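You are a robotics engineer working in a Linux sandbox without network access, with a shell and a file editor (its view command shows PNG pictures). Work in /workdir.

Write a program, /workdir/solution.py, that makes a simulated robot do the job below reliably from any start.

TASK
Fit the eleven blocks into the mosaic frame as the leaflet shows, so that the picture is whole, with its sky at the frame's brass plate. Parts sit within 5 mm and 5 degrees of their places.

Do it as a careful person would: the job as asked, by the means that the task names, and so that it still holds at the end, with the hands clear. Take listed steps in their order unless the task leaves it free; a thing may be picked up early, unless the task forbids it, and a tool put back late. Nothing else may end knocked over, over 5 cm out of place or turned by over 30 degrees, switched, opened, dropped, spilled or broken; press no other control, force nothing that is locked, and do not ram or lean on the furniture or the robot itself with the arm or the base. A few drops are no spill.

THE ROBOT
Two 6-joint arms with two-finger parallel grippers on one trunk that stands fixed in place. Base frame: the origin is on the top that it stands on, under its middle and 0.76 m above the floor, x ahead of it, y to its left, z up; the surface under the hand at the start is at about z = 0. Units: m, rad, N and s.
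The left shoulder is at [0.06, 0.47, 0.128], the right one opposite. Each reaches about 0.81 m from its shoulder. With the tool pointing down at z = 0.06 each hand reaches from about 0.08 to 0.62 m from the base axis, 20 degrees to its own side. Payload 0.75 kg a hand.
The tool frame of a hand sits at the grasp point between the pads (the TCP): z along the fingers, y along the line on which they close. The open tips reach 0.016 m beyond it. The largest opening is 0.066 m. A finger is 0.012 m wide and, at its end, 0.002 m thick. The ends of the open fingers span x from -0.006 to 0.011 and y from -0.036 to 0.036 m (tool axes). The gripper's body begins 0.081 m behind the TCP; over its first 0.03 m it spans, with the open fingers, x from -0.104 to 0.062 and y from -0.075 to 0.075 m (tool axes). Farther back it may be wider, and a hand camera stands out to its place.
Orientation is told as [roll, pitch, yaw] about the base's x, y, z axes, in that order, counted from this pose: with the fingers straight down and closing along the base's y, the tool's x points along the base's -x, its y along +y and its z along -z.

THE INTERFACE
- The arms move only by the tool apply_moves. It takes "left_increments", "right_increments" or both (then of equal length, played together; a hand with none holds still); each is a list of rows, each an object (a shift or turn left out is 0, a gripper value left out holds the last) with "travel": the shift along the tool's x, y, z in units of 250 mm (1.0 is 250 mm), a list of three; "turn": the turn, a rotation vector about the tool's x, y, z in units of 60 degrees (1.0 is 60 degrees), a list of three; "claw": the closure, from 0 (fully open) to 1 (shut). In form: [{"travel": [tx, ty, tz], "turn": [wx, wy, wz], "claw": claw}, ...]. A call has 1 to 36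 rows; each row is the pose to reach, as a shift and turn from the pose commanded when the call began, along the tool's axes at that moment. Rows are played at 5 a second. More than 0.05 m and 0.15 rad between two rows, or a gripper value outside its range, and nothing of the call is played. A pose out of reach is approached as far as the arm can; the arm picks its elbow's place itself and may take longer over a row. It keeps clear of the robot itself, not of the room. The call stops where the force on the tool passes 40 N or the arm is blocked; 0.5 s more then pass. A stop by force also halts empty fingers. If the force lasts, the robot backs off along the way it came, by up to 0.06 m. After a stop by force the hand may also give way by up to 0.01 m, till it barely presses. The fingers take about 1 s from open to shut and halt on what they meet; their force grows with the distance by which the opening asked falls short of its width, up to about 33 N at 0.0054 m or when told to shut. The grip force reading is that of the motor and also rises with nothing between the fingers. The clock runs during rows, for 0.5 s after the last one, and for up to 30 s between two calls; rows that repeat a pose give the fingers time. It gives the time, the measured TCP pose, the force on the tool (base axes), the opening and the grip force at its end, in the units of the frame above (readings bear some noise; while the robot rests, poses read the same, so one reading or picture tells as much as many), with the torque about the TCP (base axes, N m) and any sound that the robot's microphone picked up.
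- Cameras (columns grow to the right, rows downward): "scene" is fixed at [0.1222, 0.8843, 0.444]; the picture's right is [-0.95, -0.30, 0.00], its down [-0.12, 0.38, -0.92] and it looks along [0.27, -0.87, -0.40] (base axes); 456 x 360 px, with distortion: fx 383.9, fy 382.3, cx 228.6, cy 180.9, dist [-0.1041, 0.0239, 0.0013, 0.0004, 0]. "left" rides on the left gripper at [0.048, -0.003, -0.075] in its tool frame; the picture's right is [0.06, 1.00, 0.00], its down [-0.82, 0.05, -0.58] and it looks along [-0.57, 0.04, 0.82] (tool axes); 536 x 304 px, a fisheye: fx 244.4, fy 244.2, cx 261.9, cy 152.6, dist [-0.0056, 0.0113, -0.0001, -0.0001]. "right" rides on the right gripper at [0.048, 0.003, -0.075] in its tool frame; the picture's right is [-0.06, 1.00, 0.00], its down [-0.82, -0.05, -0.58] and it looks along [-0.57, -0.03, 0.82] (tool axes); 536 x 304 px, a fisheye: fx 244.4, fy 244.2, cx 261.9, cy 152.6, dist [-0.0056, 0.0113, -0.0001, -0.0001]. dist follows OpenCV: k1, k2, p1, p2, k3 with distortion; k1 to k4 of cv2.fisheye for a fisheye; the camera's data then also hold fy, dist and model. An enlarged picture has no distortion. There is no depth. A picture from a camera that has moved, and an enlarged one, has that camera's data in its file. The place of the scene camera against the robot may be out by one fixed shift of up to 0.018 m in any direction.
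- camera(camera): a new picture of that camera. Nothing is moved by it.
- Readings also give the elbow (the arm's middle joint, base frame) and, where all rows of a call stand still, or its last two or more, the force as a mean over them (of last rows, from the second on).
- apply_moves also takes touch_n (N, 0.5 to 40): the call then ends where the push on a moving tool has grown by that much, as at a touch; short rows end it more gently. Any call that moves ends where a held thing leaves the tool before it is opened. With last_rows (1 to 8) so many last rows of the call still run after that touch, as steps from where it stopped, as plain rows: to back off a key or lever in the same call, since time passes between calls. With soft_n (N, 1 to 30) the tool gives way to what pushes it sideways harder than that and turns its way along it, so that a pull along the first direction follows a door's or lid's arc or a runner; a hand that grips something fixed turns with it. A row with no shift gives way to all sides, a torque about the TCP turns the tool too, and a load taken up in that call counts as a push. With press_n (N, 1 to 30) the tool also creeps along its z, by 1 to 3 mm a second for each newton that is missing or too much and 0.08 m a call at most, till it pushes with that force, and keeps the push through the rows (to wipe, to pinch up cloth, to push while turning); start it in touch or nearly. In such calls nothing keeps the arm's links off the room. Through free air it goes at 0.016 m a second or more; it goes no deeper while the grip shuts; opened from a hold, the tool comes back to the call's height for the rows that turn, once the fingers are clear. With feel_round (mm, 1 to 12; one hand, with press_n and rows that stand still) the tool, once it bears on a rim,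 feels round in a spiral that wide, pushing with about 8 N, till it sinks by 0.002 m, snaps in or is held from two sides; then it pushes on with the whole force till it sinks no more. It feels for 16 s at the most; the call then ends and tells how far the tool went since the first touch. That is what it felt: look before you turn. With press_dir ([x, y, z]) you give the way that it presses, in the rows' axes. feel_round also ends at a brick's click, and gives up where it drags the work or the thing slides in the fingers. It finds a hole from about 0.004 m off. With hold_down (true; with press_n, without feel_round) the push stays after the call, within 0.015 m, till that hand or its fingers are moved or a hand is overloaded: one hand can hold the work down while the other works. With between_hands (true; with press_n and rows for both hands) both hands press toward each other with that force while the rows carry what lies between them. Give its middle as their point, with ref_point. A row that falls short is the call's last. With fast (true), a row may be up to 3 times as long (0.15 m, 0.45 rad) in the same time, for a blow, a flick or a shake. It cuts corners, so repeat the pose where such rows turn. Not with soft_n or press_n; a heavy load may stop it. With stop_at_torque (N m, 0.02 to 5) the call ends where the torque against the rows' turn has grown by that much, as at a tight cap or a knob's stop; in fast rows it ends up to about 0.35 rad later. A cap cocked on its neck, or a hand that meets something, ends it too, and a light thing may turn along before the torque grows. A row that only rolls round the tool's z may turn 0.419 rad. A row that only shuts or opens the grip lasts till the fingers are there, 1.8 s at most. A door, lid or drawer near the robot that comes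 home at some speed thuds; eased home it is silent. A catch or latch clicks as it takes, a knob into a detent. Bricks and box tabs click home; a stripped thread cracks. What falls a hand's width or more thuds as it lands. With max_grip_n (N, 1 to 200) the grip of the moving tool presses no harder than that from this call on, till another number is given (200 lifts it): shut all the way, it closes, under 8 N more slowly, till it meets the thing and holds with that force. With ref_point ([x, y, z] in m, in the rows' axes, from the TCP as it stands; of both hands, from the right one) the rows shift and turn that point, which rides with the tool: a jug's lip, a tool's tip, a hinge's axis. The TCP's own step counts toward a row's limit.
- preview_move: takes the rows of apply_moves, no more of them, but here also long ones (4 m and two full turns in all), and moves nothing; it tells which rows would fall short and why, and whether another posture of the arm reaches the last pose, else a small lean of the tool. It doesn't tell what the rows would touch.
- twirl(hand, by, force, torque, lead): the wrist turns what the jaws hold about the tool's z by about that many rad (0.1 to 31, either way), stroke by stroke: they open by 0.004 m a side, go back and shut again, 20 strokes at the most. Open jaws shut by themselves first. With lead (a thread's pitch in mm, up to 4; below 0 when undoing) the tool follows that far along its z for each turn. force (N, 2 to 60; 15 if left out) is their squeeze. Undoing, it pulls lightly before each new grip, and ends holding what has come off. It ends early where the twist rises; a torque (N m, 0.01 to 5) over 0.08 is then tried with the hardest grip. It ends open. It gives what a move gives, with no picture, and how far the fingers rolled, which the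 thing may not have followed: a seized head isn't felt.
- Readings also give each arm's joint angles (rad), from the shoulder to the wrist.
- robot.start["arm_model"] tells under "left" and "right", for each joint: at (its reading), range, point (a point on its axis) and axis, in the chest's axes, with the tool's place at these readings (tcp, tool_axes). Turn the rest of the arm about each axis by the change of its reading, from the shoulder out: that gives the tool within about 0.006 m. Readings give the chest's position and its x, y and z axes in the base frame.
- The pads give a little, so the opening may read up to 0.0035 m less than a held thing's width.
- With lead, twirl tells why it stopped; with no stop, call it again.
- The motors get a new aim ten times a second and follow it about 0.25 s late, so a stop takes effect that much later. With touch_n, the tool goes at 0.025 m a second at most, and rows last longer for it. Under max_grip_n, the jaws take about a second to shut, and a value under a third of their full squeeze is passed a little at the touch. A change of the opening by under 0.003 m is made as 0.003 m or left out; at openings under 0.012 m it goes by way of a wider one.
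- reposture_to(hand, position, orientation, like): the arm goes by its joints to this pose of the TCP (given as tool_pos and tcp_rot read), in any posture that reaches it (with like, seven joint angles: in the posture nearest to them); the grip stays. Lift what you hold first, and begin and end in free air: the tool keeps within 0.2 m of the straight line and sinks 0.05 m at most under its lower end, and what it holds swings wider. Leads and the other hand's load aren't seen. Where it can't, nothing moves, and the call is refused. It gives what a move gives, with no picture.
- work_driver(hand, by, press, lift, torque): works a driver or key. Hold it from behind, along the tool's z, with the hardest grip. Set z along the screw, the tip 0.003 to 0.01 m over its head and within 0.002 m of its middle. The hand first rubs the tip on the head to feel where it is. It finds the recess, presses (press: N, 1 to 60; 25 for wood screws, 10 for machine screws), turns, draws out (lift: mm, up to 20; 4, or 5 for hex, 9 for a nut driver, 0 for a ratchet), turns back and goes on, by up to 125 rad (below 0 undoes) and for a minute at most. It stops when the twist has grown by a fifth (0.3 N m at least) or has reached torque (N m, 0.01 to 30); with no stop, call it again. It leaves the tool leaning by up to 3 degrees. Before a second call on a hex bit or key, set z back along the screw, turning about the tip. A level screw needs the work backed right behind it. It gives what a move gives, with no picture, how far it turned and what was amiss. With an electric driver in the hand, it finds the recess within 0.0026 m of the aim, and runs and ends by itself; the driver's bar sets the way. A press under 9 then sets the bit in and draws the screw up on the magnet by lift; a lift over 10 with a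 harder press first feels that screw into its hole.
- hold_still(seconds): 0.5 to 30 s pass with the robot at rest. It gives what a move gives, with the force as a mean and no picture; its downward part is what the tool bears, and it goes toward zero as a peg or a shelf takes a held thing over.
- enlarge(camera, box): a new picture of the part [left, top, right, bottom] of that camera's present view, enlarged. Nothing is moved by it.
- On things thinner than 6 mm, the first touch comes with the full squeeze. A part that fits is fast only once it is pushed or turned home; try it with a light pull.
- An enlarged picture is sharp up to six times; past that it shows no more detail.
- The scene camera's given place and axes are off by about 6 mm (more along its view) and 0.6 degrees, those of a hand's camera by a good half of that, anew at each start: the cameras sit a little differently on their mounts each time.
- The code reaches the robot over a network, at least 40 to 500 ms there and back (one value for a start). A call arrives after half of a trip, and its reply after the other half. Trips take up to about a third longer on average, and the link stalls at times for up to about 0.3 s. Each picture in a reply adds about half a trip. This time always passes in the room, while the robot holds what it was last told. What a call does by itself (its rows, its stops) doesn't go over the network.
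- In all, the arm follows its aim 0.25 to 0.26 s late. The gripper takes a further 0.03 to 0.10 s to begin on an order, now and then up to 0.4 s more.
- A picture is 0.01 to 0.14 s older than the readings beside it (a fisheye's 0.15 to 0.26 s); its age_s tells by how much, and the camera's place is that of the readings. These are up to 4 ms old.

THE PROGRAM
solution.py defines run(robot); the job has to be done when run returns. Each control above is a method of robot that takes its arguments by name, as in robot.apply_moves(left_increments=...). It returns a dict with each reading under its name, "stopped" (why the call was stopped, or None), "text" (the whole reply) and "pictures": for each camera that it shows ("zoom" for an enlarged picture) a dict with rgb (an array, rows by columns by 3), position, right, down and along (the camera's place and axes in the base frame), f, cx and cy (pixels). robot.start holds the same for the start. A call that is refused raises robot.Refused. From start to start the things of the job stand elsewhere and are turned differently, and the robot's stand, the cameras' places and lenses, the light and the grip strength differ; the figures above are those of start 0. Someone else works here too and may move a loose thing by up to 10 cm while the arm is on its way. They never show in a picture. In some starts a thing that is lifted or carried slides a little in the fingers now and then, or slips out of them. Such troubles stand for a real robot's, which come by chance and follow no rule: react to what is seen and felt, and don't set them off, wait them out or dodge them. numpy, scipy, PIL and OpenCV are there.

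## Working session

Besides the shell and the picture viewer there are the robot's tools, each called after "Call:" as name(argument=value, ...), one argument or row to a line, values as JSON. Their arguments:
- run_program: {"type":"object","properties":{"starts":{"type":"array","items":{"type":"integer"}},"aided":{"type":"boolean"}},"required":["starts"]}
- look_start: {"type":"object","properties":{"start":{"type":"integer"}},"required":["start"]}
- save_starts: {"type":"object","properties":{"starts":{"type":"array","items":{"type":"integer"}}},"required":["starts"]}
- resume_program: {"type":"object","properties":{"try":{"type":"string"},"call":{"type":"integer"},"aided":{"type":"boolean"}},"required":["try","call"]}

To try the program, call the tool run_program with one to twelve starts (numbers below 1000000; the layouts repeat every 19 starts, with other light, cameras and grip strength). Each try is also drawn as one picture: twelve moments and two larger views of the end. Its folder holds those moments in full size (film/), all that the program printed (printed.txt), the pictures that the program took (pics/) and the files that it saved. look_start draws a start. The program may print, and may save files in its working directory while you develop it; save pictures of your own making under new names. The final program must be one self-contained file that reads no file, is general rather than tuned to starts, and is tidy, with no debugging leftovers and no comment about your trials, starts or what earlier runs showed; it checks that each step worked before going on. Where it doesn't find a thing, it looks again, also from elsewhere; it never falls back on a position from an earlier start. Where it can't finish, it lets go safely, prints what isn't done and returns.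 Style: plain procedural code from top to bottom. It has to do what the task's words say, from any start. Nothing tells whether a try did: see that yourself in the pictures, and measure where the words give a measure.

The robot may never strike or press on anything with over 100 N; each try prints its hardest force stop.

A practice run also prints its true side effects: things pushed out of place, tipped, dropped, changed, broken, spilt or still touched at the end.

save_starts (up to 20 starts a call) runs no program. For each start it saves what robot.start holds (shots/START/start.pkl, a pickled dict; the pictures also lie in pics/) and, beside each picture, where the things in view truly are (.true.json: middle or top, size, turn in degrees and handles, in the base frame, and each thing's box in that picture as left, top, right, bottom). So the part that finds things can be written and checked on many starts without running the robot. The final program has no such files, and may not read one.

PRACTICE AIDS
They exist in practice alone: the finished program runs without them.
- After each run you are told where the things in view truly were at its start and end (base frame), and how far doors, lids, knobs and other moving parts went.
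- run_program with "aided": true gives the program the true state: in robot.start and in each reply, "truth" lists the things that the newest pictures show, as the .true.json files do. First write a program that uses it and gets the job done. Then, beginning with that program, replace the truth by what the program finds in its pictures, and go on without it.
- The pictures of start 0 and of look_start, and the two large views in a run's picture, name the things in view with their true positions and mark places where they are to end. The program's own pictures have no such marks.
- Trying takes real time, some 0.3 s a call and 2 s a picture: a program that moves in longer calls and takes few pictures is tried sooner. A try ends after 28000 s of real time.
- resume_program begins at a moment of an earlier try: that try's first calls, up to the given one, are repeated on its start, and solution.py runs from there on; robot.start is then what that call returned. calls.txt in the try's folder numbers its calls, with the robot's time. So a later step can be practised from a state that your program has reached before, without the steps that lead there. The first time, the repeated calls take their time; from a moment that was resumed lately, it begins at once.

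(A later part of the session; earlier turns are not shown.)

```bash
cd /workdir && sed -n '/^def set_fingers/,/^def /p;/^def play/,/^def /p;/^def sink/,/^def /p;/^def settle/,/^def /p;/^def inch/,/^def /p;/^def lag/,/^def /p;/^def sight_frame/,/^def /p;/^def can_seat/,/^def /p;/^def stroke/,/^def /p' solution.py; cat runs/053_start507/say.txt | sed -n 1,140p
```

```text
def lag(arm, joints, way):
    """How far weight and friction leave each joint from its command when it last turned the given way."""
    radius = arm.upper * np.sin(joints[1]) + arm.fore * np.sin(joints[1] + joints[2])
    return (np.array([0, 0.037 * radius, 0.008, 0, 0, 0])
            - way * np.array([0.0027, 0.028 * radius, 0.007, 0.0027, 0.003, 0.0025]))


def note(job, reply):
def play(job, arm, commands, opening=None, **limits):
    """Send joint commands as rows, adding rows where they lie too far apart."""
    dense = [arm.command]
    for command in commands:
        step = np.abs(gap(links(arm, dense[-1])[-1], links(arm, command)[-1]))
        count = int(max(np.linalg.norm(step[:3]) / 0.047, np.linalg.norm(step[3:]) / 0.143)) + 1
        dense += list(np.linspace(dense[-1], command, count + 1)[1:])
    claw = {} if opening is None else {"claw": float(np.clip(1 - opening / WIDEST, 0, 1))}
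    for first in range(1, len(dense), 20):
        back = inv(links(arm, arm.command)[-1])
        tools = [back @ links(arm, command)[-1] for command in dense[first:first + 20]]
        rows = [dict(claw, travel=(tool[:3, 3] / 0.25).tolist(), turn=(rotvec(tool) * 3 / np.pi).tolist())
                for tool in tools]
        reply = job.robot.apply_moves(**{arm.name + "_increments": rows}, **limits)
        note(job, reply)
        arm.command = dense[first:first + 20][-1]
        if reply["stopped"] or "out of reach" in reply["text"]:
            for each in job.arms:  # a stop alters the commands of both arms
                each.way, each.astray = np.zeros(6), True
            arm.command = arm.joints - (0 if reply["stopped"] else lag(arm, arm.joints, arm.way))
            raise Setback("the %s arm was stopped: %s" % (arm.name, reply["stopped"] or "out of reach"))


def follow(job, arm, postures, opening=None, rest=2):
def inch(job, arm, tool, point, leeway):
    """One small step toward a pose, exact to about leeway for a point on the tool; tells whether one was of use.

    Every joint that turns adds its scatter, so only those turn that do more good
    than that. The others are commanded to the middle of their friction, where they stick.
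    """
    leeway = np.array([leeway, leeway, 0.0013, 0.018, 0.018, leeway / 0.05])
    before, now = arm.joints, job.room @ tool_of(job, arm)
    error = gap(now @ pose(point), job.room @ tool @ pose(point)) / leeway
    slope = jacobian_of(arm, before + arm.offsets)
    slope[:3] += np.cross(slope[3:].T, now[:3, :3] @ point).T
    slopes = slope / leeway[:, None] * JOINT_SETS[:, None]
    steps = np.linalg.pinv(slopes) @ error * JOINT_SETS
    left = ((error - (slopes @ steps[..., None])[..., 0]) ** 2).sum(1)
    step = steps[np.argmin(left + ((slopes ** 2).sum(1) * (SCATTER ** 2 / 2 + (0.06 * steps) ** 2)).sum(1))]
    if step.any():
        arm.way = np.where(step, np.sign(step), np.sign(arm.way) * [0, 0.5, 0, 0, 0, 0])
        more = arm.stuck * (arm.stuck * step > 0)
        play(job, arm, [before + step + more - lag(arm, before, arm.way)] * 2)
        held_back = step * (arm.joints - before) < step ** 2 / 4
        arm.stuck = np.clip(more + 0.002 * np.sign(step), -0.005, 0.005) * held_back
    return step.any()


def raised(arm, tool, height):
def settle(job, arm, tool, point, leeway, steps=4):
    for _ in range(steps):
        sideways, height = miss(job, arm, tool, point)
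        if (sideways < leeway and abs(height) < 0.0015) or not inch(job, arm, tool, point, leeway / 1.4):
            break


def sink(job, arm, tool, point, leeway, depth):
def sink(job, arm, tool, point, leeway, depth):
    """Go down through a pose to this depth below it in gentle steps, lining up first; tells whether it got there."""
    stalls = 0
    for _ in range(12):
        height = miss(job, arm, tool, point)[1]
        if height < 0.0012 - depth or stalls == 2:
            break
        if height > -0.0015 and not stalls:
            settle(job, arm, raised(arm, tool, height), point, leeway, 3)
            height = miss(job, arm, tool, point)[1]
        inch(job, arm, raised(arm, tool, min(max(height - 0.0045, -depth), height - 0.003)), point, 0.0008)
        stalls = stalls + 1 if miss(job, arm, tool, point)[1] > height - 0.0012 else 0
    return miss(job, arm, tool, point)[1] < 0.002 - depth


def set_fingers(job, arm, opening, force=200):
def set_fingers(job, arm, opening, force=200):
    play(job, arm, [arm.command] * 2, opening, max_grip_n=force)


def reposture(job, arm, joints):
def sight_frame(job, arm, view, reaches=(0.004, 0.012)):
    """Find the camera's place from the frame and the blocks in it, and theirs in turn; tells whether it could."""
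    covers = {key: job.blocks[key] for key in job.blocks if key not in job.seated}
    if arm.held:
        covers[arm.held] = tool_of(job, arm) @ arm.hold
    places = dict({key: levelled(job.blocks[key], SEAT_Z) for key in job.seated}, frame=job.mosaic)
    slacks = dict({key: SEATED_SLACK for key in job.seated}, frame=FIXED)
    results = []
    for reach in reaches:
        pixels = reach * view.f / (1.2 * (view.camera[2, 3] - SEAT_Z))
        results.append(fit(view, places, slacks, np.r_[np.geomspace(max(pixels, 6), 3, 6), 2.5],
                           reach * np.array([0.7, 0.7, 0.7, 3, 3, 3]), covers=covers))
        if results[-1].agreement > SURE:
            break
    result = max(results, key=lambda each: each.agreement)
    if result.agreement < POSSIBLE:
        return False
    view.camera = result.camera
    learn(job, arm, result.camera @ inv(arm.mount), result.doubt)
    for key in list(job.seated):
        if result.share[key] > 0.25 and result.support[key][PRINT] > POSSIBLE:
            job.blocks[key] = result.places[key]
        elif result.share[key] > 0.6 and max(result.support[key]) < 0.2:
            forget(job, key)
    return True


def park(job, arm):
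def can_seat(job, arm):
    """Whether the hand can bring its block home as it holds it now."""
    tool = job.mosaic @ home(arm.held) @ inv(arm.hold)
    postures = [posture(job, arm, shifted(tool, [0, 0, z])) for z in (0.005, HOVER)]
    return all(joints is not None and room_for(job, arm, scenery(job, job.blocks), joints, TIP[None])[0] > -0.004
               for joints in postures)


def stages(key, scene, ends):
def stroke(job, key, spots, shift):
    """How the closed fingertips can lie on one of these spots of the block's top and draw it along, or None.

    Only the pads hold by friction, so the hand leans no more than it must, and only about the line on which they close.
    """
    place, scene, fingers, options = job.blocks[key], scenery(job, covers_of(job, key)), finger_points(0), []
    for lean, toward in product((0, 12, -12, 20, -20, 30, -30, 40, -40), range(0, 360, 10)):
        turn = Rotation.from_euler("yz", [lean, toward], degrees=True).as_matrix() @ DOWN
        contact = TIP - [0.005 * np.sign(np.round(turn[:, 0] @ place[:3, 2], 1)), 0, 0]
        for (rank, spot), arm in product(enumerate(spots), job.arms):
            cost, tool = abs(lean) / 40 + 0.1 * rank, pose(carry(place, [*spot, 0]), turn) @ pose(-contact)
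            if turn @ [0.32, 0, -0.95] @ place[:3, 2] > 0.45 and all(cost < option.cost + 0.3 for option in options):
                tools = [tool, tool @ pose([0, 0, -0.05]), shifted(tool, [0, 0, 0.01]), shifted(tool, shift)]
                cost += strain(job, arm, scene, tools, fingers, -0.0012)
                if cost < np.inf and trace(job, arm, tool, shift):
                    options.append(SimpleNamespace(cost=cost, arm=arm, tool=tool, spot=np.r_[spot, 0], shift=shift))
    for move in sorted(options, key=lambda option: option.cost)[:20]:
        if route(job, move.arm, scenery(job, job.blocks), tool_of(job, move.arm), move.tool @ pose([0, 0, -0.05]),
                 finger_points(WIDEST)):
            return move
    return None


def can_grip(job, key, place, others, most):
4 7s mount left 0.95 [-1.8 0.3 0.1 0.4 -0.5 -2.4]
8 15s    frame 0.92 0.95 0.66 [0.7 0.4 0.5 2.0 3.1 1.4] moved [2.6 0.1 -0.0 -3.1 -2.7 0.1]
11 22s    frame 0.95 0.98 0.63 [0.3 0.7 0.4 2.3 1.8 1.9] moved [-1.3 1.3 -0.3 -1.8 6.7 -4.8]
14 29s    frame 0.96 0.99 0.87 [0.8 0.2 0.4 1.4 2.8 1.7] moved [1.1 -0.2 0.0 -2.7 -3.8 0.9]
14 29s calibrated left [True, True, True] [-7.2 -0.1 1.3 36.3 -17.6 -50.3] [354.4 2.3 -0.1 -0.1 0.0 0.8]
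17 38s mount right 0.94 [3.3 0.9 0.1 0.2 -0.9 -0.2]
21 45s    frame 0.94 0.97 0.64 [0.7 0.4 0.5 1.9 3.1 1.3] moved [-1.2 -2.9 -0.8 13.9 1.3 -0.3]
24 52s    frame 0.95 0.98 0.64 [0.3 0.8 0.4 2.4 1.9 2.0] moved [-0.9 -1.3 -0.1 -2.5 -4.1 -0.2]
27 60s    frame 0.88 0.9 0.84 [0.9 0.2 0.4 1.5 3.2 1.8] moved [1.2 1.0 -0.1 4.1 5.9 2.8]
27 60s calibrated right [True, True, True] [-3.6 3.1 -8.5 2.3 -0.0 -2.8] [353.4 0.1 -0.3 -0.0 0.0 -1.0]
29 65s found S 0.86 off [-1.6 0.5 -1.4] yaw 0.8 tilt 0.0/0
37 76s round h 4 0.89 [-0.8 0.1 -1.0] yaw 0.1 tilt 15.1/15;
37 76s found h 0.89 off [-0.8 0.1 -1.0] yaw 0.1 tilt 15.1/15
37 76s found m 0.86 off [-2.1 1.2 -0.8] yaw 0.1 tilt 0.0/0
37 76s found k 0.81 off [-2.3 0.6 1.2] yaw -0.2 tilt 0.0/0
39 88s found P 0.86 off [-2.1 0.1 1.8] yaw -0.0 tilt 0.0/0
42 101s found N 0.81 off [0.2 0.2 -1.1] yaw -0.0 tilt 0.0/0
42 101s found Z 0.89 off [0.1 0.0 -0.1] yaw -0.0 tilt 0.0/0
42 101s found L 0.92 off [4.7 3.4 -12.4] yaw -0.1 tilt 5.2/0
42 101s found B 0.86 off [1.4 0.2 -1.5] yaw -0.0 tilt 0.0/0
44 108s found T 0.88 off [0.0 0.4 -0.8] yaw 0.4 tilt 0.0/0
47 115s found c 0.82 off [-2.2 0.3 -1.5] yaw -0.1 tilt 0.0/0
50 120s   sight m 0.82 moved [2.9 -1.7 0.6 0.4 0.3 -4.7] off [0.9 -0.5 -0.2] yaw -0.2 tilt 0.0/0
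50 120s plan m right cost 2.55 at [2.0 0.7 -8.7] width 0.027 yaw 107 pitch 24 closing [-0.91 -0.33 -0.26] open [43.0] draw 0.04 room [10.9 3.0] stage [0.0 -300.0 29.0 0.0 0.0 -523.6]
53 153s   sight m 0.87 moved [-0.5 -0.6 0.1 -0.3 -0.4 10.2] off [0.4 -1.1 -0.1] yaw 0.4 tilt 0.0/0
55 156s   sight m 0.9 moved [0.2 0.1 0.1 -0.3 1.2 -4.3] off [0.5 -1.0 0.0] yaw 0.2 tilt 0.0/0
55 156s       inch [1.5 -0.5 -1.7 3.3 -1.5 -2.0] step [0.0 6.2 -0.0 -11.2 -3.6 12.5] [0.0 0.0 0.0 0.0 0.0 0.0]
56 157s       inch [3.9 -2.8 -6.6 5.7 1.1 -2.7] step [-14.9 14.7 0.0 0.0 -19.9 -1.4] [0.0 0.0 0.0 -0.0 -0.0 0.0]
57 158s       inch [1.6 -0.7 -4.0 3.0 -3.4 -1.1] step [0.0 12.1 0.0 -14.5 -6.0 16.6] [-0.0 0.0 0.0 0.0 -0.0 -0.0]
58 159s   at grip [-0.7 0.4 -0.6 -7.1 3.1 0.6]
59 162s   soft 0.0267 [2.3 -1.0 -3.7] yaw 0.8 tilt 14.9/14
60 162s    [2.3 -1.0 -3.7] yaw 0.8 tilt 14.9/14
62 165s   drawn 0.0267 [1.1 -1.0 -3.8] yaw 0.8 tilt 15.3/14
65 168s    load m 0.89 width 0.0261 slid [1.1 -0.2 -3.3 -16.4 -39.9 7.9] off [0.4 -1.0 -0.2] yaw 0.4 tilt 14.2/14
67 171s    load m 0.94 width 0.0261 slid [0.0 -0.0 -0.1 -0.4 -2.5 -2.2] off [-0.2 -0.2 -0.0] yaw -0.0 tilt 0.3/1
68 173s       inch [0.3 0.2 -4.6 -0.8 -2.0 -1.1] step [0.0 11.4 -0.0 -0.0 -8.1 3.7] [0.0 0.0 0.0 0.0 0.0 0.0]
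69 174s       inch [0.3 0.1 -3.0 0.8 -1.2 0.2] step [0.0 7.3 0.0 0.0 -5.7 1.3] [0.0 0.0 0.0 0.0 -0.0 0.0]
71 177s       inch [0.0 0.0 12.0 0.0 0.0 0.0] step [0.0 -30.5 0.0 0.0 18.5 -5.9] [0.0 0.0 0.0 0.0 -0.0 0.0]
75 181s   sight m 0.89 moved [-0.2 0.2 0.1 -1.0 -0.1 2.1] off [-0.5 -0.4 -0.0] yaw 0.1 tilt 0.0/0
75 181s plan S right cost 1.45 at [0.0 0.0 -6.5] width 0.055 yaw 0 pitch 28 closing [0. 1. 0.] open [66.0] draw 0 room [33.7 5.5] stage None
79 193s   sight S 0.68 moved [2.5 -0.3 2.5 -0.0 -0.5 -4.7] off [0.9 0.2 1.1] yaw 0.6 tilt 0.0/0
81 196s   sight S 0.82 moved [-0.0 0.1 -0.2 0.4 0.1 -1.3] off [0.9 0.3 1.0] yaw 0.5 tilt 0.0/0
81 196s       inch [-0.0 1.9 -4.1 3.6 3.9 -4.7] step [9.8 21.4 -0.0 10.1 -12.2 -2.1] [0.0 0.0 0.0 0.0 0.0 0.0]
82 197s       inch [1.8 3.5 -7.5 2.8 -2.9 -6.0] step [19.1 42.2 0.0 28.4 -32.9 -23.7] [0.0 0.0 0.0 0.0 -0.0 -0.0]
83 198s       inch [0.1 2.3 -4.5 2.4 -3.6 -13.4] step [16.0 21.9 -0.0 8.9 -18.7 7.2] [0.0 0.0 0.0 0.0 -0.0 -0.0]
84 200s   at grip [-0.1 -0.2 0.3 -4.6 16.8 9.5]
87 203s    load S 0.84 width 0.0541 slid [-0.4 -0.1 0.2 -13.1 12.6 -1.8] off [1.1 0.1 0.8] yaw 0.4 tilt 1.5/1
89 208s    load S 0.81 width 0.0541 slid [-0.0 -0.1 -0.0 -8.1 -9.1 -2.8] off [0.6 -0.3 0.4] yaw -0.0 tilt 0.7/1
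89 208s    frame 0.76 0.81 0.36 [0.5 0.7 0.3 4.5 2.9 1.0] moved [-0.4 -0.1 -0.5 -3.2 -0.7 -2.4]
89 208s    NOW [0.6 0.3 33.9 9.0 -12.8 -3.2] off [0.2 -0.4 -0.1] yaw -0.2 tilt 0.9/1
89 208s   entry [3.5 -3.5 0.0] room [22.0] [1. 0. 0.]
89 208s       inch [-3.5 -2.5 -8.8 19.0 4.1 3.2] step [-6.2 0.0 30.8 27.8 -13.7 -35.2] [0.0 0.0 0.0 0.0 0.0 0.0]
91 209s    load S 0.8 width 0.0541 slid [0.0 -0.0 -0.1 -1.9 -4.8 -0.7] off [0.2 0.3 0.2] yaw -0.0 tilt 1.3/1
91 209s    frame 0.74 0.79 0.33 [0.4 0.6 0.3 4.0 2.6 1.0] moved [0.1 -0.1 0.2 -0.2 0.5 0.0]
91 209s    NOW [4.0 -2.7 24.4 -5.3 -21.7 16.8] off [0.3 0.2 0.4] yaw -0.0 tilt 1.3/1
91 209s   entry [3.5 -3.5 0.0] room [22.0] [1. 0. 0.]
91 209s       inch [-0.8 0.5 -4.5 21.5 -5.2 -16.8] step [0.0 7.8 0.0 5.1 -3.6 9.5] [-0.0 0.0 0.0 0.0 -0.0 -0.0]
93 211s    load S 0.81 width 0.0541 slid [-0.0 0.0 0.0 1.4 0.7 0.0] off [0.4 0.1 0.1] yaw 0.5 tilt 1.9/2
93 211s    frame 0.72 0.77 0.3 [0.5 0.6 0.3 4.1 3.9 1.1] moved [-0.1 0.0 0.1 -0.6 1.8 0.2]
93 211s    NOW [4.1 -4.1 16.2 -23.8 -26.3 8.1] off [0.2 0.2 0.2] yaw 0.5 tilt 2.0/2
93 211s   rise [2.0]
93 211s       inch [1.2 1.4 0.1 34.5 -30.4 -8.1] step [0.0 0.0 -0.0 0.0 -10.0 -10.9] [0.0 0.0 0.0 0.0 -0.0 0.0]
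94 212s       inch [-1.7 -0.5 -4.5 21.8 -11.1 -13.0] step [0.0 7.0 0.0 4.7 2.4 4.4] [0.0 0.0 0.0 0.0 -0.0 -0.0]
95 213s       inch [-0.6 0.2 -4.6 25.4 -19.4 -6.5] step [0.0 7.7 -0.0 3.3 -3.7 -4.8] [0.0 0.0 0.0 2.0 0.0 0.0]
97 214s    load S 0.79 width 0.0541 slid [0.0 -0.0 -0.0 -0.8 -0.1 -0.2] off [-0.3 -0.5 -0.0] yaw -0.3 tilt 2.6/3
97 214s    frame 0.76 0.81 0.3 [0.5 0.6 0.3 4.5 4.6 1.4] moved [0.1 0.0 0.2 2.1 6.5 1.9]
97 214s    NOW [4.8 -3.7 2.2 -32.2 -34.4 14.2] off [-0.4 -0.4 0.2] yaw -0.2 tilt 2.7/3
97 214s       inch [6.7 7.8 -0.2 34.3 -32.3 -14.2] step [0.0 5.6 0.0 6.1 -49.6 -7.8] [0.0 0.0 0.0 0.0 -0.0 -0.0]
98 216s       inch [1.6 1.7 1.0 6.5 -15.0 -3.8] step [0.0 0.0 -0.0 0.0 -11.2 -4.5] [0.0 0.0 0.0 0.0 -0.0 -0.0]
99 217s       inch [1.6 1.7 1.3 5.5 -14.1 -3.3] step [0.0 0.0 0.0 1.3 -11.2 -5.2] [0.0 0.0 0.0 0.0 -0.0 -2.0]
101 219s       inch [-0.0 0.0 12.0 0.0 0.0 0.0] step [0.0 -19.8 -0.0 -1.9 9.7 7.6] [0.0 0.0 0.0 0.0 -0.0 -0.0]
105 223s    frame 0.78 0.82 0.46 [0.5 0.5 0.3 2.9 2.6 0.9] moved [-0.4 -0.4 -0.5 -4.2 -6.6 -1.8]
105 223s   sight S 0.72 moved [-0.9 -0.6 -1.4 -32.5 -10.9 1.9] off [-0.2 -0.5 -0.7] yaw 0.2 tilt 2.2/0
105 223s SEAT S [-0.9 0.8 -0.7 -1.5 -38.1 4.0] [0.4]
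105 223s SEAT S [-0.9 0.8 -0.7 -1.5 -38.1 4.0] [0.4]
105 223s plan h right cost 2.18 at [0.0 -0.0 -8.5] width 0.055 yaw 180 pitch 0 closing [-0. -1.  0.] open [66.0] draw 0 room [11.8 5.5] stage [-90.0 -300.0 29.0 0.0 0.0 -523.6]
108 232s   sight h 0.89 moved [1.8 -1.3 -3.2 -57.9 -17.2 -6.8] off [1.5 -1.2 -0.5] yaw 0.1 tilt 13.8/15
110 234s   sight h 0.89 moved [-0.1 -0.3 0.6 34.0 -4.9 -5.8] off [1.5 -1.2 0.2] yaw -0.2 tilt 15.8/15
110 234s       inch [0.1 0.2 -2.2 34.0 -5.1 -6.4] step [-20.0 11.3 -0.0 41.2 4.6 -42.0] [0.0 0.0 0.0 0.0 0.0 0.0]
111 236s       inch [-1.0 2.5 -8.7 0.0 -5.7 -7.9] step [7.5 10.7 21.6 10.3 -39.9 -1.7] [-0.0 0.0 0.0 0.0 0.0 -0.0]
112 237s       inch [0.2 1.2 -3.7 2.6 -0.5 -5.7] step [0.0 11.9 0.0 8.9 -6.0 -4.1] [0.0 0.0 0.0 0.0 -0.0 -0.0]
113 238s   at grip [0.1 -0.2 -0.0 -0.0 5.7 3.8]
116 241s    load h 0.82 width 0.0541 slid [-0.9 -0.2 0.5 -1.5 -12.3 6.4] off [1.0 -1.0 -0.4] yaw 0.6 tilt 15.6/15
120 256s    load h 0.86 width 0.0541 slid [-0.1 -0.0 0.2 1.3 -6.2 1.3] off [0.5 0.1 -0.1] yaw -0.1 tilt 0.6/1
121 258s       inch [0.9 0.5 -4.5 9.6 -12.7 1.4] step [0.0 16.3 0.0 -1.3 -13.2 0.0] [0.0 0.0 0.0 0.0 0.0 0.0]
122 259s       inch [0.1 -0.3 -3.7 7.2 -9.2 0.6] step [0.0 13.2 -0.0 -1.5 -6.9 0.0] [0.0 0.0 0.0 -0.0 -0.0 0.0]
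123 260s       inch [-1.0 -1.1 -3.0 6.5 -6.4 0.6] step [0.0 10.7 0.0 0.0 0.0 0.0] [0.0 0.0 0.0 -0.0 -0.0 0.0]
125 262s       inch [-0.0 0.0 12.0 0.0 0.0 0.0] step [0.0 -44.2 0.0 0.0 23.3 0.0] [0.0 0.0 0.0 0.0 0.0 0.0]
129 266s   sight h 0.87 moved [0.1 -0.3 -0.0 11.6 -11.4 6.5] off [-0.1 -0.6 0.2] yaw 0.3 tilt 0.0/0
129 266s plan h right cost 0.7 at [0.0 0.0 -7.5] width 0.055 yaw 0 pitch 15 closing [0. 1. 0.] open [66.0] draw 0 room [38.7 5.5] stage None
132 275s   sight h 0.65 moved [-0.6 0.1 -0.8 -0.2 -0.1 1.7] off [-0.6 -0.5 -0.6] yaw 0.4 tilt 0.0/0
134 278s   sight h 0.87 moved [0.0 0.1 1.2 -0.4 0.1 -2.2] off [-0.6 -0.3 0.6] yaw 0.3 tilt 0.0/0
134 278s       inch [-0.5 0.5 -2.3 -0.2 -1.1 -5.6] step [3.0 8.1 -0.0 0.0 -3.6 5.6] [0.0 0.0 0.0 0.0 0.0 0.0]
135 279s       inch [-1.3 1.2 -8.7 3.3 -6.6 -5.2] step [5.3 12.4 20.2 7.4 -40.8 -2.3] [0.0 0.0 0.0 0.0 -0.0 0.0]
136 280s       inch [-1.3 0.3 -5.0 0.5 1.9 -3.3] step [4.2 18.0 0.0 0.0 -5.8 2.0] [0.0 0.0 0.0 0.0 -0.0 -0.0]
137 282s   at grip [0.1 -0.3 0.5 -7.6 9.0 4.4]
140 285s    load h 0.92 width 0.0541 slid [-0.5 -0.1 -0.3 2.3 -5.6 4.3] off [0.0 -0.5 0.1] yaw 0.1 tilt 0.9/1
142 289s    load h 0.88 width 0.0541 slid [0.2 -0.0 -0.4 3.4 -3.2 10.8] off [-0.9 -1.1 0.6] yaw -0.3 tilt 1.2/1
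142 289s    frame 0.83 0.91 0.37 [0.4 0.4 0.3 2.1 2.4 1.2] moved [-0.2 0.2 0.4 -0.7 -5.2 -0.8]
142 289s    NOW [2.1 -3.1 31.0 -9.9 -14.9 -6.8] off [-1.0 -1.0 1.0] yaw -0.4 tilt 1.0/1
142 289s   entry [2.0 -3.5 -0.4] room [3.8] [0. 1. 0.]
142 289s       inch [0.0 0.6 -5.9 21.4 -15.1 6.3] step [0.0 0.0 21.0 3.3 -26.6 -17.6] [0.0 0.0 0.0 0.0 0.0 0.0]
144 290s    load h 0.86 width 0.0541 slid [0.0 -0.0 -0.1 3.7 -6.1 2.9] off [-0.2 -0.3 1.2] yaw -1.0 tilt 1.1/1
144 290s    frame 0.85 0.93 0.35 [0.4 0.4 0.2 2.1 2.6 1.2] moved [-0.3 -0.3 0.2 -0.7 0.3 0.3]
144 290s    NOW [1.7 -2.6 26.4 -8.5 -18.7 1.1] off [-0.5 -0.5 1.4] yaw -0.9 tilt 1.2/1
144 290s   entry [2.0 -3.5 -0.4] room [3.8] [0. 1. 0.]
144 290s       inch [-0.8 -0.1 -4.5 21.2 -10.5 -1.5] step [0.0 7.1 -0.0 2.6 0.0 -2.3] [0.0 0.0 0.0 2.0 -0.0 -0.0]
145 292s       inch [0.9 0.1 -4.3 22.3 -17.6 -8.4] step [0.0 7.1 -0.0 -2.7 -7.0 3.8] [0.0 0.0 0.0 0.0 0.0 -0.0]
147 293s    load h 0.84 width 0.0541 slid [0.0 0.0 -0.1 4.9 -6.4 2.0] off [-0.8 -1.2 1.5] yaw -1.0 tilt 2.8/1
147 293s    frame 0.82 0.89 0.32 [0.4 0.4 0.2 2.1 2.6 1.3] moved [0.2 0.2 -0.2 -0.7 1.7 0.1]
147 293s    NOW [3.5 -2.9 13.3 -25.8 -44.0 -0.7] off [-0.7 -1.1 1.3] yaw -1.0 tilt 2.9/1
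147 293s   rise [2.0]
147 293s       inch [-0.2 2.0 0.0 48.9 -29.7 0.8] step [0.0 -0.0 0.0 6.9 -9.0 -13.3] [0.0 0.0 0.0 -0.0 -0.0 0.0]
148 295s       inch [-0.9 -1.8 -4.5 29.6 -19.9 -11.4] step [0.0 -0.0 14.5 -1.1 -9.3 4.8] [0.0 0.0 0.0 0.0 -0.0 -0.0]
149 296s       inch [-1.3 -0.2 -4.5 34.5 -20.3 -3.8] step [0.0 7.3 -0.0 4.2 0.0 -2.6] [0.0 0.0 0.0 -0.0 -0.0 0.0]
151 297s    load h 0.81 width 0.0541 slid [-0.1 0.0 0.1 4.0 -1.1 1.3] off [-1.2 -0.2 0.2] yaw -0.5 tilt 3.8/1
151 297s    frame 0.80 0.86 0.29 [0.4 0.4 0.2 2.1 2.7 1.4] moved [-0.0 0.0 0.2 1.2 0.8 -0.2]
151 297s    NOW [2.7 -4.7 2.4 -42.0 -50.3 8.9] off [-1.3 -0.2 0.4] yaw -0.5 tilt 3.8/1
151 297s       inch [7.7 6.7 -0.4 50.3 -42.1 -8.9] step [0.0 3.1 0.0 -5.9 -47.8 -2.6] [0.0 0.0 0.0 0.0 0.0 -0.0]
152 298s       inch [2.6 2.7 0.8 36.8 -27.1 7.1] step [0.0 0.0 0.0 0.0 -18.6 -15.2] [0.0 0.0 0.0 -0.0 -0.0 -2.0]
153 300s       inch [2.2 2.2 0.8 35.8 -26.1 7.4] step [0.0 -0.0 0.0 0.0 -15.8 -15.3] [0.0 0.0 0.0 0.0 -2.0 -4.0]
155 302s       inch [-0.0 0.0 12.0 0.0 0.0 0.0] step [0.0 -20.3 -0.0 0.0 9.6 3.8] [0.0 0.0 0.0 0.0 -0.0 -0.0]
159 306s    frame 0.86 0.94 0.47 [0.5 0.4 0.3 2.1 2.4 1.3] moved [-0.6 -0.5 0.3 -0.3 -3.8 -1.1]
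159 306s   sight h 0.83 moved [-0.8 -1.3 -1.3 35.8 -26.1 4.8] off [-1.4 -1.8 -0.1] yaw -0.1 tilt 0.0/0
159 306s SEAT h [-1.2 0.6 -0.1 -0.0 0.0 -2.6] [-0.1]
159 306s SEAT h [-1.2 0.6 -0.1 -0.0 0.0 -2.6] [-0.1]
159 306s plan m right cost 0.59 at [-0.0 -21.0 -7.5] width 0.027 yaw -90 pitch 15 closing [ 1. -0.  0.] open [42.0] draw 0 room [42.9 7.5] stage None
161 311s   sight m 0.71 moved [-0.9 -0.1 2.8 19.6 30.4 2.6] off [-0.3 -1.0 1.3] yaw -0.1 tilt 0.0/0
163 313s   sight m 0.69 moved [-0.2 0.0 0.4 -0.3 0.0 0.7] off [-0.4 -1.0 1.7] yaw -0.0 tilt 0.0/0
163 313s       inch [1.2 0.9 -3.3 1.3 2.6 3.6] step [0.0 12.7 -0.0 6.8 -11.8 -9.6] [0.0 0.0 0.0 0.0 0.0 0.0]
164 315s       inch [-0.8 0.5 -1.8 0.3 8.8 4.9] step [0.0 6.3 0.0 5.9 0.0 -8.0] [0.0 0.0 0.0 2.0 -0.0 -2.0]
165 316s       inch [0.8 0.7 -9.1 -4.7 6.2 -5.4] step [3.9 30.8 0.0 0.0 -20.0 3.3] [0.0 0.0 0.0 0.0 0.0 -0.0]
166 318s       inch [1.5 1.7 -4.3 1.3 -7.4 -3.7] step [5.9 15.3 0.0 0.0 -18.5 4.7] [2.0 0.0 0.0 0.0 -0.0 2.0]
167 319s   at grip [0.1 -0.2 1.2 -0.5 4.7 1.1]
170 322s    load m 0.76 width 0.0261 slid [-0.0 0.1 -0.8 -7.0 5.1 4.9] off [-0.7 -1.3 1.7] yaw -0.3 tilt 0.4/0
174 335s    load m 0.78 width 0.0261 slid [-0.1 -0.0 0.3 0.9 -2.1 2.4] off [-0.8 -0.9 0.3] yaw -0.5 tilt 0.8/1
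174 335s    frame 0.78 0.98 0.24 [0.6 0.6 0.1 2.5 2.4 2.1] moved [-0.3 0.2 -0.5 1.5 7.5 1.5]
174 335s    NOW [2.7 -1.5 30.6 -15.5 -9.9 -6.4] off [-1.3 -0.6 -0.4] yaw -0.4 tilt 1.1/1
174 335s   entry [1.4 -3.5 -2.4] room [3.9] [0. 1. 0.]
174 335s       inch [-1.7 2.0 -5.5 17.8 -19.8 3.9] step [8.9 0.0 22.3 -13.2 -29.9 24.2] [0.0 0.0 0.0 0.0 0.0 0.0]
```

View /workdir/start0/pics/000_scene.png

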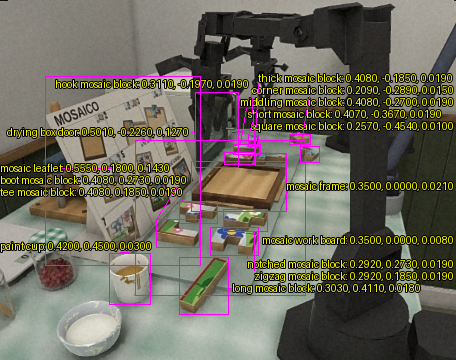

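```bash
cd /workdir && for p in "452 150 165" "464 114 129" "497 155 170" "497 245 260" "509 104 119"; do set -- $p; echo "== $1"; awk -v a=$2 -v b=$3 '$1>=a && $1<=b' runs/053_start$1/say.txt | cut -c1-170; done; sed -n 1760,1767p solution.py
```

```text
== 452
151 257s    load m 0.8 width 0.0263 slid [0.0 -0.0 -0.1 2.9 2.4 0.9] off [-1.0 -0.7 0.6] yaw 0.5 tilt 2.3/2
151 257s    frame 0.72 0.89 0.06 [0.8 0.9 0.5 3.6 5.5 5.7] moved [-0.3 -0.2 0.5 5.1 0.8 -0.8]
151 257s    NOW [2.1 -3.5 15.1 -22.9 -28.8 -9.6] off [-1.3 -0.8 1.1] yaw 0.5 tilt 2.1/2
151 257s   rise [9.5]
151 257s       inch [0.6 1.5 -0.0 37.3 -29.9 9.6] step [0.0 0.0 0.0 2.5 -9.8 -9.6] [0.0 0.0 0.0 0.0 0.0 0.0]
152 258s       inch [-0.2 -0.3 -4.5 25.9 -24.2 4.5] step [0.0 0.0 16.2 -0.0 -21.7 -4.0] [0.0 0.0 0.0 0.0 -2.0 -0.0]
153 259s       inch [-1.0 -1.4 -0.0 18.8 -18.8 -2.8] step [0.0 0.0 0.0 0.0 5.6 2.7] [0.0 0.0 0.0 0.0 -0.0 -0.0]
154 260s       inch [-0.2 -1.5 -3.0 17.7 -20.4 2.2] step [0.0 5.6 -0.0 -3.7 1.9 -1.1] [0.0 0.0 0.0 0.0 0.0 0.0]
156 261s    load m 0.83 width 0.0263 slid [0.0 0.0 -0.0 -1.5 4.2 -0.2] off [-0.5 -0.9 0.5] yaw 0.0 tilt 2.2/2
156 261s    frame 0.66 0.65 0.87 0.07 [0.8 0.9 0.5 4.1 5.5 6.1] moved [0.1 0.1 0.5 -1.4 0.6 0.8]
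156 261s    NOW [1.1 -3.7 7.0 -30.7 -25.9 0.9] off [-0.4 -0.8 1.0] yaw 0.0 tilt 2.3/2
156 261s       inch [7.1 6.7 2.5 26.2 -30.4 -0.9] step [0.0 -5.4 -0.0 -5.0 -39.8 3.1] [0.0 0.0 0.0 -0.0 0.0 -0.0]
157 262s       inch [3.6 2.9 2.1 15.3 -11.5 -13.1] step [0.0 -4.2 -0.0 -4.0 -17.9 14.6] [0.0 -2.0 0.0 -0.0 -0.0 2.0]
158 263s       inch [3.3 2.8 1.8 15.3 -9.5 -15.0] step [0.0 -3.6 -0.0 -3.1 -16.8 16.4] [0.0 -4.0 0.0 -0.0 -2.0 4.0]
160 265s       inch [-0.0 -0.0 12.0 0.0 0.0 0.0] step [0.0 -23.8 0.0 0.0 10.5 0.0] [0.0 -5.0 0.0 -0.0 -0.0 0.0]
164 269s    frame 0.29 0.73 0.97 0.28 [0.8 0.6 0.1 2.8 4.0 2.4] moved [-3.8 -5.4 -0.7 -1.6 1.0 -2.0]
164 269s   sight m 0.8 moved [-2.6 -4.6 -0.1 15.5 -7.5 55.2] off [-5.1 -6.6 0.8] yaw 0.0 tilt 0.0/0
164 269s SEAT m [1.6 -2.1 0.8 -0.6 0.1 70.3] [0.8]
164 269s SEAT m [1.6 -2.1 0.8 -0.6 0.1 70.3] [0.8]
164 269s plan c right cost 0.2 at [-7.0 0.0 -8.5] width 0.055 yaw 180 pitch 0 closing [-0. -1.  0.] open [66.0] draw 0 room [44.7 5.5] stage None
== 464
114 185s    load m 0.81 width 0.026 slid [0.0 0.0 -0.2 0.1 4.7 -0.2] off [-1.7 -1.2 0.9] yaw 0.2 tilt 0.3/1
114 185s    frame 0.68 0.68 0.95 0.12 [0.8 0.7 0.2 3.2 4.5 4.1] moved [0.4 -0.0 0.1 0.3 -1.6 -2.0]
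114 185s    NOW [1.2 -3.2 26.1 2.1 5.0 0.7] off [-1.2 -1.3 1.1] yaw 0.0 tilt 0.3/1
114 185s   entry [1.8 -3.5 -2.9] room [3.8] [0. 1. 0.]
114 185s       inch [-0.2 -0.4 -4.5 -2.4 0.4 -3.6] step [0.0 8.6 0.0 0.0 0.0 4.0] [0.0 0.0 0.0 -0.0 -0.0 0.0]
115 186s       inch [0.5 0.5 -4.5 1.6 -2.2 1.8] step [0.0 8.8 -0.0 0.0 -6.8 -1.8] [0.0 0.0 0.0 0.0 0.0 0.0]
117 187s    load m 0.75 width 0.026 slid [-0.0 -0.1 0.0 5.3 -3.7 1.0] off [-0.4 -2.0 0.8] yaw -0.3 tilt 1.6/2
117 187s    frame 0.64 0.63 0.81 0.07 [0.8 0.7 0.3 3.0 5.3 5.7] moved [0.3 0.7 -0.5 -7.5 1.2 -1.7]
117 187s    NOW [2.8 -4.2 11.3 -12.4 -33.2 -7.7] off [-0.1 -1.4 0.3] yaw -0.4 tilt 2.0/2
117 187s   rise [7.5]
117 187s       inch [0.9 1.2 -0.0 35.9 -14.2 7.7] step [0.0 0.0 0.0 0.0 -8.6 -7.5] [0.0 0.0 0.0 0.0 -2.0 -2.0]
118 188s       inch [-0.9 -0.7 -3.9 24.8 -5.1 -1.4] step [0.0 7.4 0.0 1.9 0.0 0.0] [0.0 0.0 0.0 0.0 -0.0 -0.0]
120 189s    load m 0.75 width 0.026 slid [0.0 -0.0 -0.0 0.0 2.0 0.7] off [-0.6 -1.1 0.8] yaw 0.0 tilt 2.2/3
120 189s    frame 0.59 0.59 0.56 0.07 [0.9 0.9 0.4 3.4 6.6 7.2] moved [0.1 0.2 -0.1 -1.7 1.2 -4.0]
120 189s    NOW [1.3 -3.7 5.7 -18.9 -35.6 -3.3] off [-0.5 -1.0 0.7] yaw -0.2 tilt 2.3/3
120 189s       inch [7.2 6.8 1.8 35.6 -18.9 3.3] step [-4.6 -4.2 0.0 0.0 -40.2 -7.3] [0.0 0.0 0.0 0.0 0.0 0.0]
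121 190s       inch [1.5 4.4 1.5 19.0 -7.4 3.0] step [0.0 -3.1 0.0 5.3 -18.1 -4.1] [-0.0 -2.0 0.0 0.0 -0.0 -0.0]
122 192s       inch [1.4 4.2 1.3 13.7 -11.3 2.8] step [0.0 -2.6 0.0 4.8 -17.4 -3.8] [0.0 -0.0 0.0 0.0 -2.0 -0.0]
124 194s       inch [0.0 -0.0 12.0 0.0 0.0 0.0] step [0.0 -23.4 0.0 0.0 10.5 0.0] [0.0 -0.0 0.0 0.0 -0.0 -0.0]
128 197s    frame 0.67 0.67 0.97 0.3 [0.7 0.6 0.1 2.7 3.6 2.3] moved [-2.5 -3.2 0.2 1.5 1.3 5.1]
128 197s   sight m 0.69 moved [-2.1 -3.4 0.9 11.0 -11.1 11.6] off [-2.7 -4.5 1.2] yaw 0.5 tilt 0.0/0
128 197s SEAT m [1.5 0.3 1.2 -0.0 0.2 8.8] [1.2]
128 197s SEAT m [1.5 0.3 1.2 -0.0 0.2 8.8] [1.2]
128 197s plan c right cost 0.24 at [-7.0 0.0 -8.5] width 0.055 yaw 180 pitch 0 closing [-0. -1.  0.] open [66.0] draw 0 room [24.7 5.5] stage None
== 497
155 278s       inch [-1.0 -0.3 -3.1 11.2 -6.8 -5.2] step [0.0 5.4 0.0 3.0 0.0 0.0] [0.0 0.0 0.0 0.0 -0.0 0.0]
157 279s    load h 0.81 width 0.054 slid [-0.0 0.0 0.0 4.7 2.4 0.5] off [-0.3 -1.1 0.7] yaw -0.6 tilt 1.6/1
157 279s    frame 0.85 0.93 0.25 [0.6 0.6 0.2 3.9 3.9 1.7] moved [-0.4 0.2 -0.1 -0.5 0.2 2.2]
157 279s    NOW [2.2 -3.9 14.6 -21.8 -18.3 8.6] off [-0.7 -1.0 0.6] yaw -0.5 tilt 1.6/1
157 279s   rise [2.0]
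157 279s       inch [0.4 0.3 -4.5 19.3 -22.0 -8.6] step [0.0 7.7 -0.0 -0.0 -6.6 -2.0] [0.0 0.0 0.0 0.0 0.0 0.0]
158 281s       inch [-0.4 -0.6 -4.5 15.9 -17.6 -9.1] step [0.0 7.0 0.0 0.0 0.0 0.0] [0.0 0.0 0.0 0.0 -0.0 -0.0]
159 282s       inch [-0.6 -0.1 -3.0 20.1 -16.8 -10.2] step [0.0 4.7 -0.0 1.8 0.0 1.1] [0.0 0.0 0.0 0.0 0.0 0.0]
161 283s    load h 0.8 width 0.054 slid [0.1 -0.0 -0.3 5.3 2.3 2.5] off [-0.3 -1.0 0.5] yaw 0.3 tilt 2.5/1
161 283s    frame 0.80 0.83 0.19 [0.5 0.6 0.2 4.8 4.2 2.0] moved [-0.1 0.3 -0.1 0.2 0.7 -0.4]
161 283s    NOW [3.0 -3.7 1.5 -33.9 -28.6 4.8] off [-0.4 -0.7 0.4] yaw 0.3 tilt 2.5/1
161 283s       inch [6.6 7.1 0.5 29.2 -33.3 -4.8] step [0.0 4.1 0.0 8.0 -46.5 -16.8] [0.0 0.0 0.0 2.0 0.0 0.0]
162 284s       inch [3.1 0.7 1.0 7.4 -12.0 -2.5] step [0.0 0.0 -0.0 -6.4 -13.3 0.0] [0.0 0.0 0.0 0.0 -0.0 -0.0]
163 285s       inch [3.0 0.5 1.2 9.3 -10.4 -1.8] step [-3.9 0.0 -0.0 5.3 -9.8 -10.0] [0.0 0.0 0.0 -0.0 -2.0 0.0]
165 287s       inch [-0.0 0.0 12.0 0.0 0.0 0.0] step [0.0 -20.5 0.0 -2.6 10.1 8.1] [-0.0 0.0 0.0 0.0 -0.0 -0.0]
169 291s    frame 0.90 0.97 0.54 [0.4 0.3 0.2 1.6 1.9 0.9] moved [-1.4 -1.9 0.3 -1.4 -0.8 -2.9]
169 291s   sight h 0.9 moved [-1.4 -1.9 -1.0 3.1 35.0 -5.4] off [-1.7 -2.6 -1.0] yaw -0.1 tilt 2.3/0
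169 291s SEAT h [-1.4 0.7 -1.0 -40.4 -1.6 -1.8] [0.2]
169 291s SEAT h [-1.4 0.7 -1.0 -40.4 -1.6 -1.8] [0.2]
169 291s plan m right cost 2.24 at [-0.0 -0.0 -8.5] width 0.027 yaw 90 pitch 0 closing [-1.  0.  0.] open [42.0] draw 0 room [10.3 7.5] stage [0.0 -300.0 29.0 0.0 0.0 261
== 497
245 406s       inch [-0.2 0.0 -3.2 6.3 -5.1 1.2] step [0.0 5.7 -0.0 0.0 -2.4 1.3] [0.0 0.0 0.0 0.0 0.0 -0.0]
246 408s       inch [-1.2 -1.4 -3.1 -1.4 -1.6 1.0] step [0.0 5.0 -0.0 1.4 5.7 0.0] [0.0 0.0 0.0 0.0 -0.0 0.0]
248 409s    load c 0.85 width 0.0542 slid [-0.0 -0.0 0.0 3.5 -1.4 1.3] off [-1.5 -3.0 0.1] yaw -0.2 tilt 1.3/1
248 409s    frame 0.80 0.99 0.44 [0.2 0.3 0.1 1.6 1.2 0.8] moved [-0.2 0.4 -0.1 0.3 0.5 -1.4]
248 409s    NOW [1.8 -4.9 13.0 -19.6 -13.4 -4.8] off [-1.7 -2.6 -0.0] yaw -0.3 tilt 1.4/1
248 409s   rise [9.0]
248 409s       inch [1.7 1.3 0.1 19.1 -22.7 4.8] step [0.0 -0.0 0.0 -4.2 -9.6 3.7] [0.0 0.0 0.0 0.0 0.0 0.0]
249 410s       inch [-0.6 -1.1 -4.4 6.4 -9.6 4.5] step [0.0 7.6 0.0 0.0 1.8 -1.3] [0.0 0.0 0.0 -0.0 -0.0 0.0]
251 411s    load c 0.85 width 0.0542 slid [-0.0 0.0 0.0 0.6 -0.1 0.2] off [-2.0 -2.0 0.0] yaw -0.2 tilt 1.6/2
251 411s    frame 0.78 0.99 0.43 [0.2 0.3 0.2 1.6 1.2 0.8] moved [0.0 -0.1 0.1 0.2 0.1 -0.4]
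251 411s    NOW [2.2 -4.2 7.1 -20.2 -20.3 -4.2] off [-2.0 -2.0 0.1] yaw -0.2 tilt 1.6/2
251 411s       inch [2.0 9.3 1.9 20.7 -19.7 4.2] step [9.4 0.0 -0.0 -12.1 -35.6 13.7] [0.0 0.0 0.0 0.0 0.0 -0.0]
252 412s       inch [-2.7 5.5 0.7 6.0 3.6 2.3] step [8.9 -0.0 0.0 0.0 -11.1 7.1] [2.0 0.0 0.0 -0.0 -0.0 0.0]
253 413s       inch [-2.6 5.4 0.8 6.0 3.4 4.3] step [8.7 0.0 0.0 0.0 -11.2 5.0] [4.0 0.0 0.0 0.0 -2.0 0.0]
255 416s       inch [-0.0 -0.0 12.0 0.0 0.0 0.0] step [0.0 -21.8 0.0 0.0 9.6 -5.8] [0.0 0.0 0.0 0.0 -0.0 0.0]
259 419s    frame 0.85 0.97 0.57 [0.3 0.3 0.2 1.6 1.8 0.8] moved [-0.7 -3.1 0.4 0.5 0.4 -0.7]
259 419s   sight c 0.81 moved [-0.1 -2.5 -0.3 6.2 3.5 -1.7] off [-3.6 -5.7 -0.1] yaw -0.3 tilt 0.0/0
259 419s SEAT c [0.7 0.4 -0.1 -0.3 0.2 -6.0] [-0.1]
259 419s SEAT c [0.7 0.4 -0.1 -0.3 0.2 -6.0] [-0.1]
259 419s plan T left cost 1.16 at [21.0 -0.0 -6.5] width 0.027 yaw 180 pitch 28 closing [-0. -1.  0.] open [42.0] draw 0 room [21.5 5.8] stage None
== 509
104 248s       inch [-0.4 -2.0 -0.0 29.7 -19.3 8.3] step [0.0 -0.0 0.0 -2.7 5.6 2.8] [0.0 0.0 0.0 0.0 -0.0 -0.0]
105 249s       inch [-0.1 -1.7 0.7 31.5 -19.2 15.7] step [0.0 -0.0 -0.0 -3.5 3.6 -3.6] [0.0 0.0 0.0 -0.0 0.0 0.0]
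106 251s       inch [-0.7 -0.7 -4.5 32.8 -12.4 14.0] step [0.0 0.0 15.8 0.0 -17.0 -4.1] [0.0 0.0 0.0 -0.0 0.0 -0.0]
107 252s       inch [-0.4 -1.8 -4.5 27.7 -9.3 8.4] step [0.0 0.0 16.1 -3.5 -13.6 1.2] [0.0 0.0 0.0 0.0 -0.0 -0.0]
108 253s       inch [-0.7 -1.7 -3.0 22.9 -5.2 6.0] step [0.0 5.0 0.0 -0.0 4.5 -1.6] [0.0 0.0 0.0 -0.0 -0.0 0.0]
110 255s    load S 0.83 width 0.0542 slid [0.0 0.0 -0.1 2.3 -8.5 0.1] off [-3.7 -0.5 1.4] yaw 0.6 tilt 2.6/2
110 255s    frame 0.74 0.86 0.08 [1.7 0.7 1.0 6.4 8.5 5.1] moved [1.0 -0.6 0.5 5.3 -4.6 -5.5]
110 255s    NOW [4.3 -2.6 2.9 -3.9 -38.3 -13.1] off [-2.6 -0.9 1.9] yaw 0.2 tilt 2.2/2
110 255s       inch [5.6 7.4 -0.9 38.4 -3.5 13.1] step [-11.0 0.0 0.0 22.4 -44.0 -20.9] [0.0 0.0 0.0 0.0 0.0 -2.0]
111 257s       inch [3.0 2.9 -0.2 8.7 -12.1 -1.1] step [0.0 0.0 -0.0 -5.4 -17.1 4.9] [-0.0 0.0 0.0 0.0 -0.0 -0.0]
112 258s       inch [3.0 2.7 -0.2 8.6 -10.1 -1.2] step [0.0 -0.0 -0.0 -5.6 -16.2 4.9] [0.0 0.0 0.0 -0.0 -2.0 0.0]
114 261s       inch [-0.0 -0.0 12.0 0.0 0.0 0.0] step [0.0 -21.7 -0.0 0.0 10.1 -4.8] [0.0 0.0 0.0 -0.0 -0.0 0.0]
118 266s    frame 0.88 0.96 0.23 [1.3 1.1 1.6 5.6 8.3 4.2] moved [-0.5 -2.2 0.4 4.6 -1.4 -3.4]
118 266s   sight S 0.72 moved [-0.3 -2.8 1.2 8.5 -8.8 -4.8] off [-2.1 -2.3 1.4] yaw -0.2 tilt 0.0/0
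118 266s SEAT S [2.3 -0.1 1.4 -0.4 0.0 -3.6] [1.4]
118 266s SEAT S [2.3 -0.1 1.4 -0.4 0.0 -3.6] [1.4]
118 266s plan h right cost 0.12 at [0.0 -0.0 -8.5] width 0.055 yaw 180 pitch 0 closing [-0. -1.  0.] open [66.0] draw 0 room [64.1 5.5] stage None

# Where each block is pushed once it is in, east and north of its place in millimetres. That lies
# beyond what it then touches, so the blocks close up and those to come have all the room there is.
SNUG = {"S": (-3, 3), "h": (-4, 3), "m": (-5.5, 3.5), "c": (-7, -2), "T": (-4, -2), "k": (4, 4),
        "P": (5, 5), "N": (-5, 5), "Z": (0, 5), "L": (2, 5), "B": (-4, 4)}
# The blocks that go in between two others, with the one to their west and the one to their east.
BETWEEN = {"P": "mk", "N": "Tm", "Z": "NP"}
```

```bash
cd /workdir && sed -n '/^def let_go/,/^def drag/p;/^def insert/,/^def make_room/p;/^def run(/,$p' src/g_task.py; sed -n '/^def straight/,/^def /p;/^def follow/,/^def /p;/^def line/,/^def /p' solution.py; sed -n 90,104p runs/053_start507/calls.txt | cut -c1-200; ls runs/053_start507/pics | head -5
```

```text
def let_go(job, arm):
    """Stop pushing, open the fingers a little and withdraw; over a neighbour's edge they open less, not to shove it."""
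    key, tool = arm.held, tool_of(job, arm)
    job.blocks[key], arm.held = resting(job, key, tool @ arm.hold), None
    job.unseen.add(key)
    deep = carry(tool, TIP)[2] < job.blocks[key][2, 3] - 0.003
    arm.way = np.zeros(6)
    play(job, arm, [arm.joints - lag(arm, arm.joints, arm.way)] * 3, min(arm.width + PLAY + 0.002 * deep, WIDEST))
    withdraw(job, arm, key, 0.006)


def drag(job, key, move):
def insert(job, arm):
    key = arm.held
    attempt, job.attempts[key] = job.attempts[key], job.attempts[key] + 1
    go(job, arm, near_home(job, key, 0, 0, HOVER) @ inv(arm.hold))
    rise = pass_rim(job, arm, attempt, *pass_neighbours(job, arm, attempt))
    settle(job, arm, near_home(job, key, *np.array(SNUG[key]) * MM, rise) @ inv(arm.hold), foot_of(arm), 0.0015, 3)
    let_go(job, arm)


def make_room(job, key):
def run(robot):
    job = SimpleNamespace(
        robot=robot, arms=[new_arm(robot.start, "left", 1), new_arm(robot.start, "right", -1)],
        room=ROUGH_ROOM, mosaic=np.eye(4), doubt=None, frame_seen=False,
        blocks={}, seated=[], unseen=set(), lost={}, tried=[],
        attempts=Counter(), shoves=Counter(), presses=Counter(), shaken=False, trouble="none")
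    debug(job)  #D
    whole = assemble(job)
    for arm in job.arms:
        if not persist(job, 3, clear_hand, arm):
            print("Not done: the %s hand is not clear." % arm.name)
    if whole:
        print("The picture is whole.")
    else:
        print("Not done: the picture was not seen whole. Blocks not in place: %s. Last trouble: %s."
              % (", ".join(NAMES[key] for key in waiting(job)) or "none", job.trouble))
    say(job, "END", "".join(job.seated), worst(job)); pickle.dump(job.log, open("log.pkl", "wb"))  #D
def follow(job, arm, postures, opening=None, rest=2):
    """Go through joint readings, commanding each beyond the joints' friction."""
    commands, last, arm.stuck = [], arm.joints, np.zeros(6)
    for joints in postures:
        arm.way = np.where(np.abs(joints - last) > 0.0005, np.sign(joints - last), arm.way)
        commands.append(joints - lag(arm, joints, arm.way))
        last = joints
    play(job, arm, commands + commands[-1:] * rest, opening)


def inch(job, arm, tool, point, leeway):
def line(job, arm, tools, step=0.035):
    """Postures along straight lines through tool poses, swinging about the vertical the way the roll joint can."""
    ends = [posture(job, arm, tool) for tool in tools]
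    if any(end is None for end in ends):
        return None
    postures = ends[:1]
    for start, end, change in zip(tools, tools[1:], np.diff(ends, axis=0)):
        swing = change[0] - change[5] + wrapped(yaw_of(end @ inv(start)) - change[0] + change[5])
        rest = gap(nudged(start, np.array([0, 0, 0, 0, 0, swing])), end)
        count = int(max(np.linalg.norm(rest[:3]) / step, (abs(swing) + np.linalg.norm(rest[3:])) / 0.125)) + 1
        for part in np.arange(1, count + 1) / count:
            turn = rot([0, 0, (part - 1) * swing]) @ rot(part * rest[3:]) @ rot([0, 0, swing]) @ start[:3, :3]
            postures.append(posture(job, arm, pose(start[:3, 3] + part * rest[:3], turn)))
            if postures[-1] is None or np.abs(postures[-1] - postures[-2]).max() > 0.5:
                return None
    return postures[1:]


def route(job, arm, scene, start, goal, extra):
def straight(job, arm, goal, step=0.012, opening=None, rest=2):
    postures = line(job, arm, [tool_of(job, arm), goal], step)
    if postures is None:
        raise Setback("out of the %s arm's reach" % arm.name)
    follow(job, arm, postures, opening, rest)


def back_off(job, arm):
90 209.3 s apply_moves
91 209.5 s enlarge
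92 210.8 s apply_moves
93 210.9 s enlarge
94 212.2 s apply_moves
95 213.3 s apply_moves
96 214.4 s apply_moves
97 214.6 s enlarge
98 215.8 s apply_moves
99 216.9 s apply_moves
100 218.0 s apply_moves
101 219.3 s apply_moves
102 220.4 s apply_moves
103 221.5 s apply_moves
104 223.2 s apply_moves
000_left.json
000_left.png
000_right.json
000_right.png
000_scene.json
```

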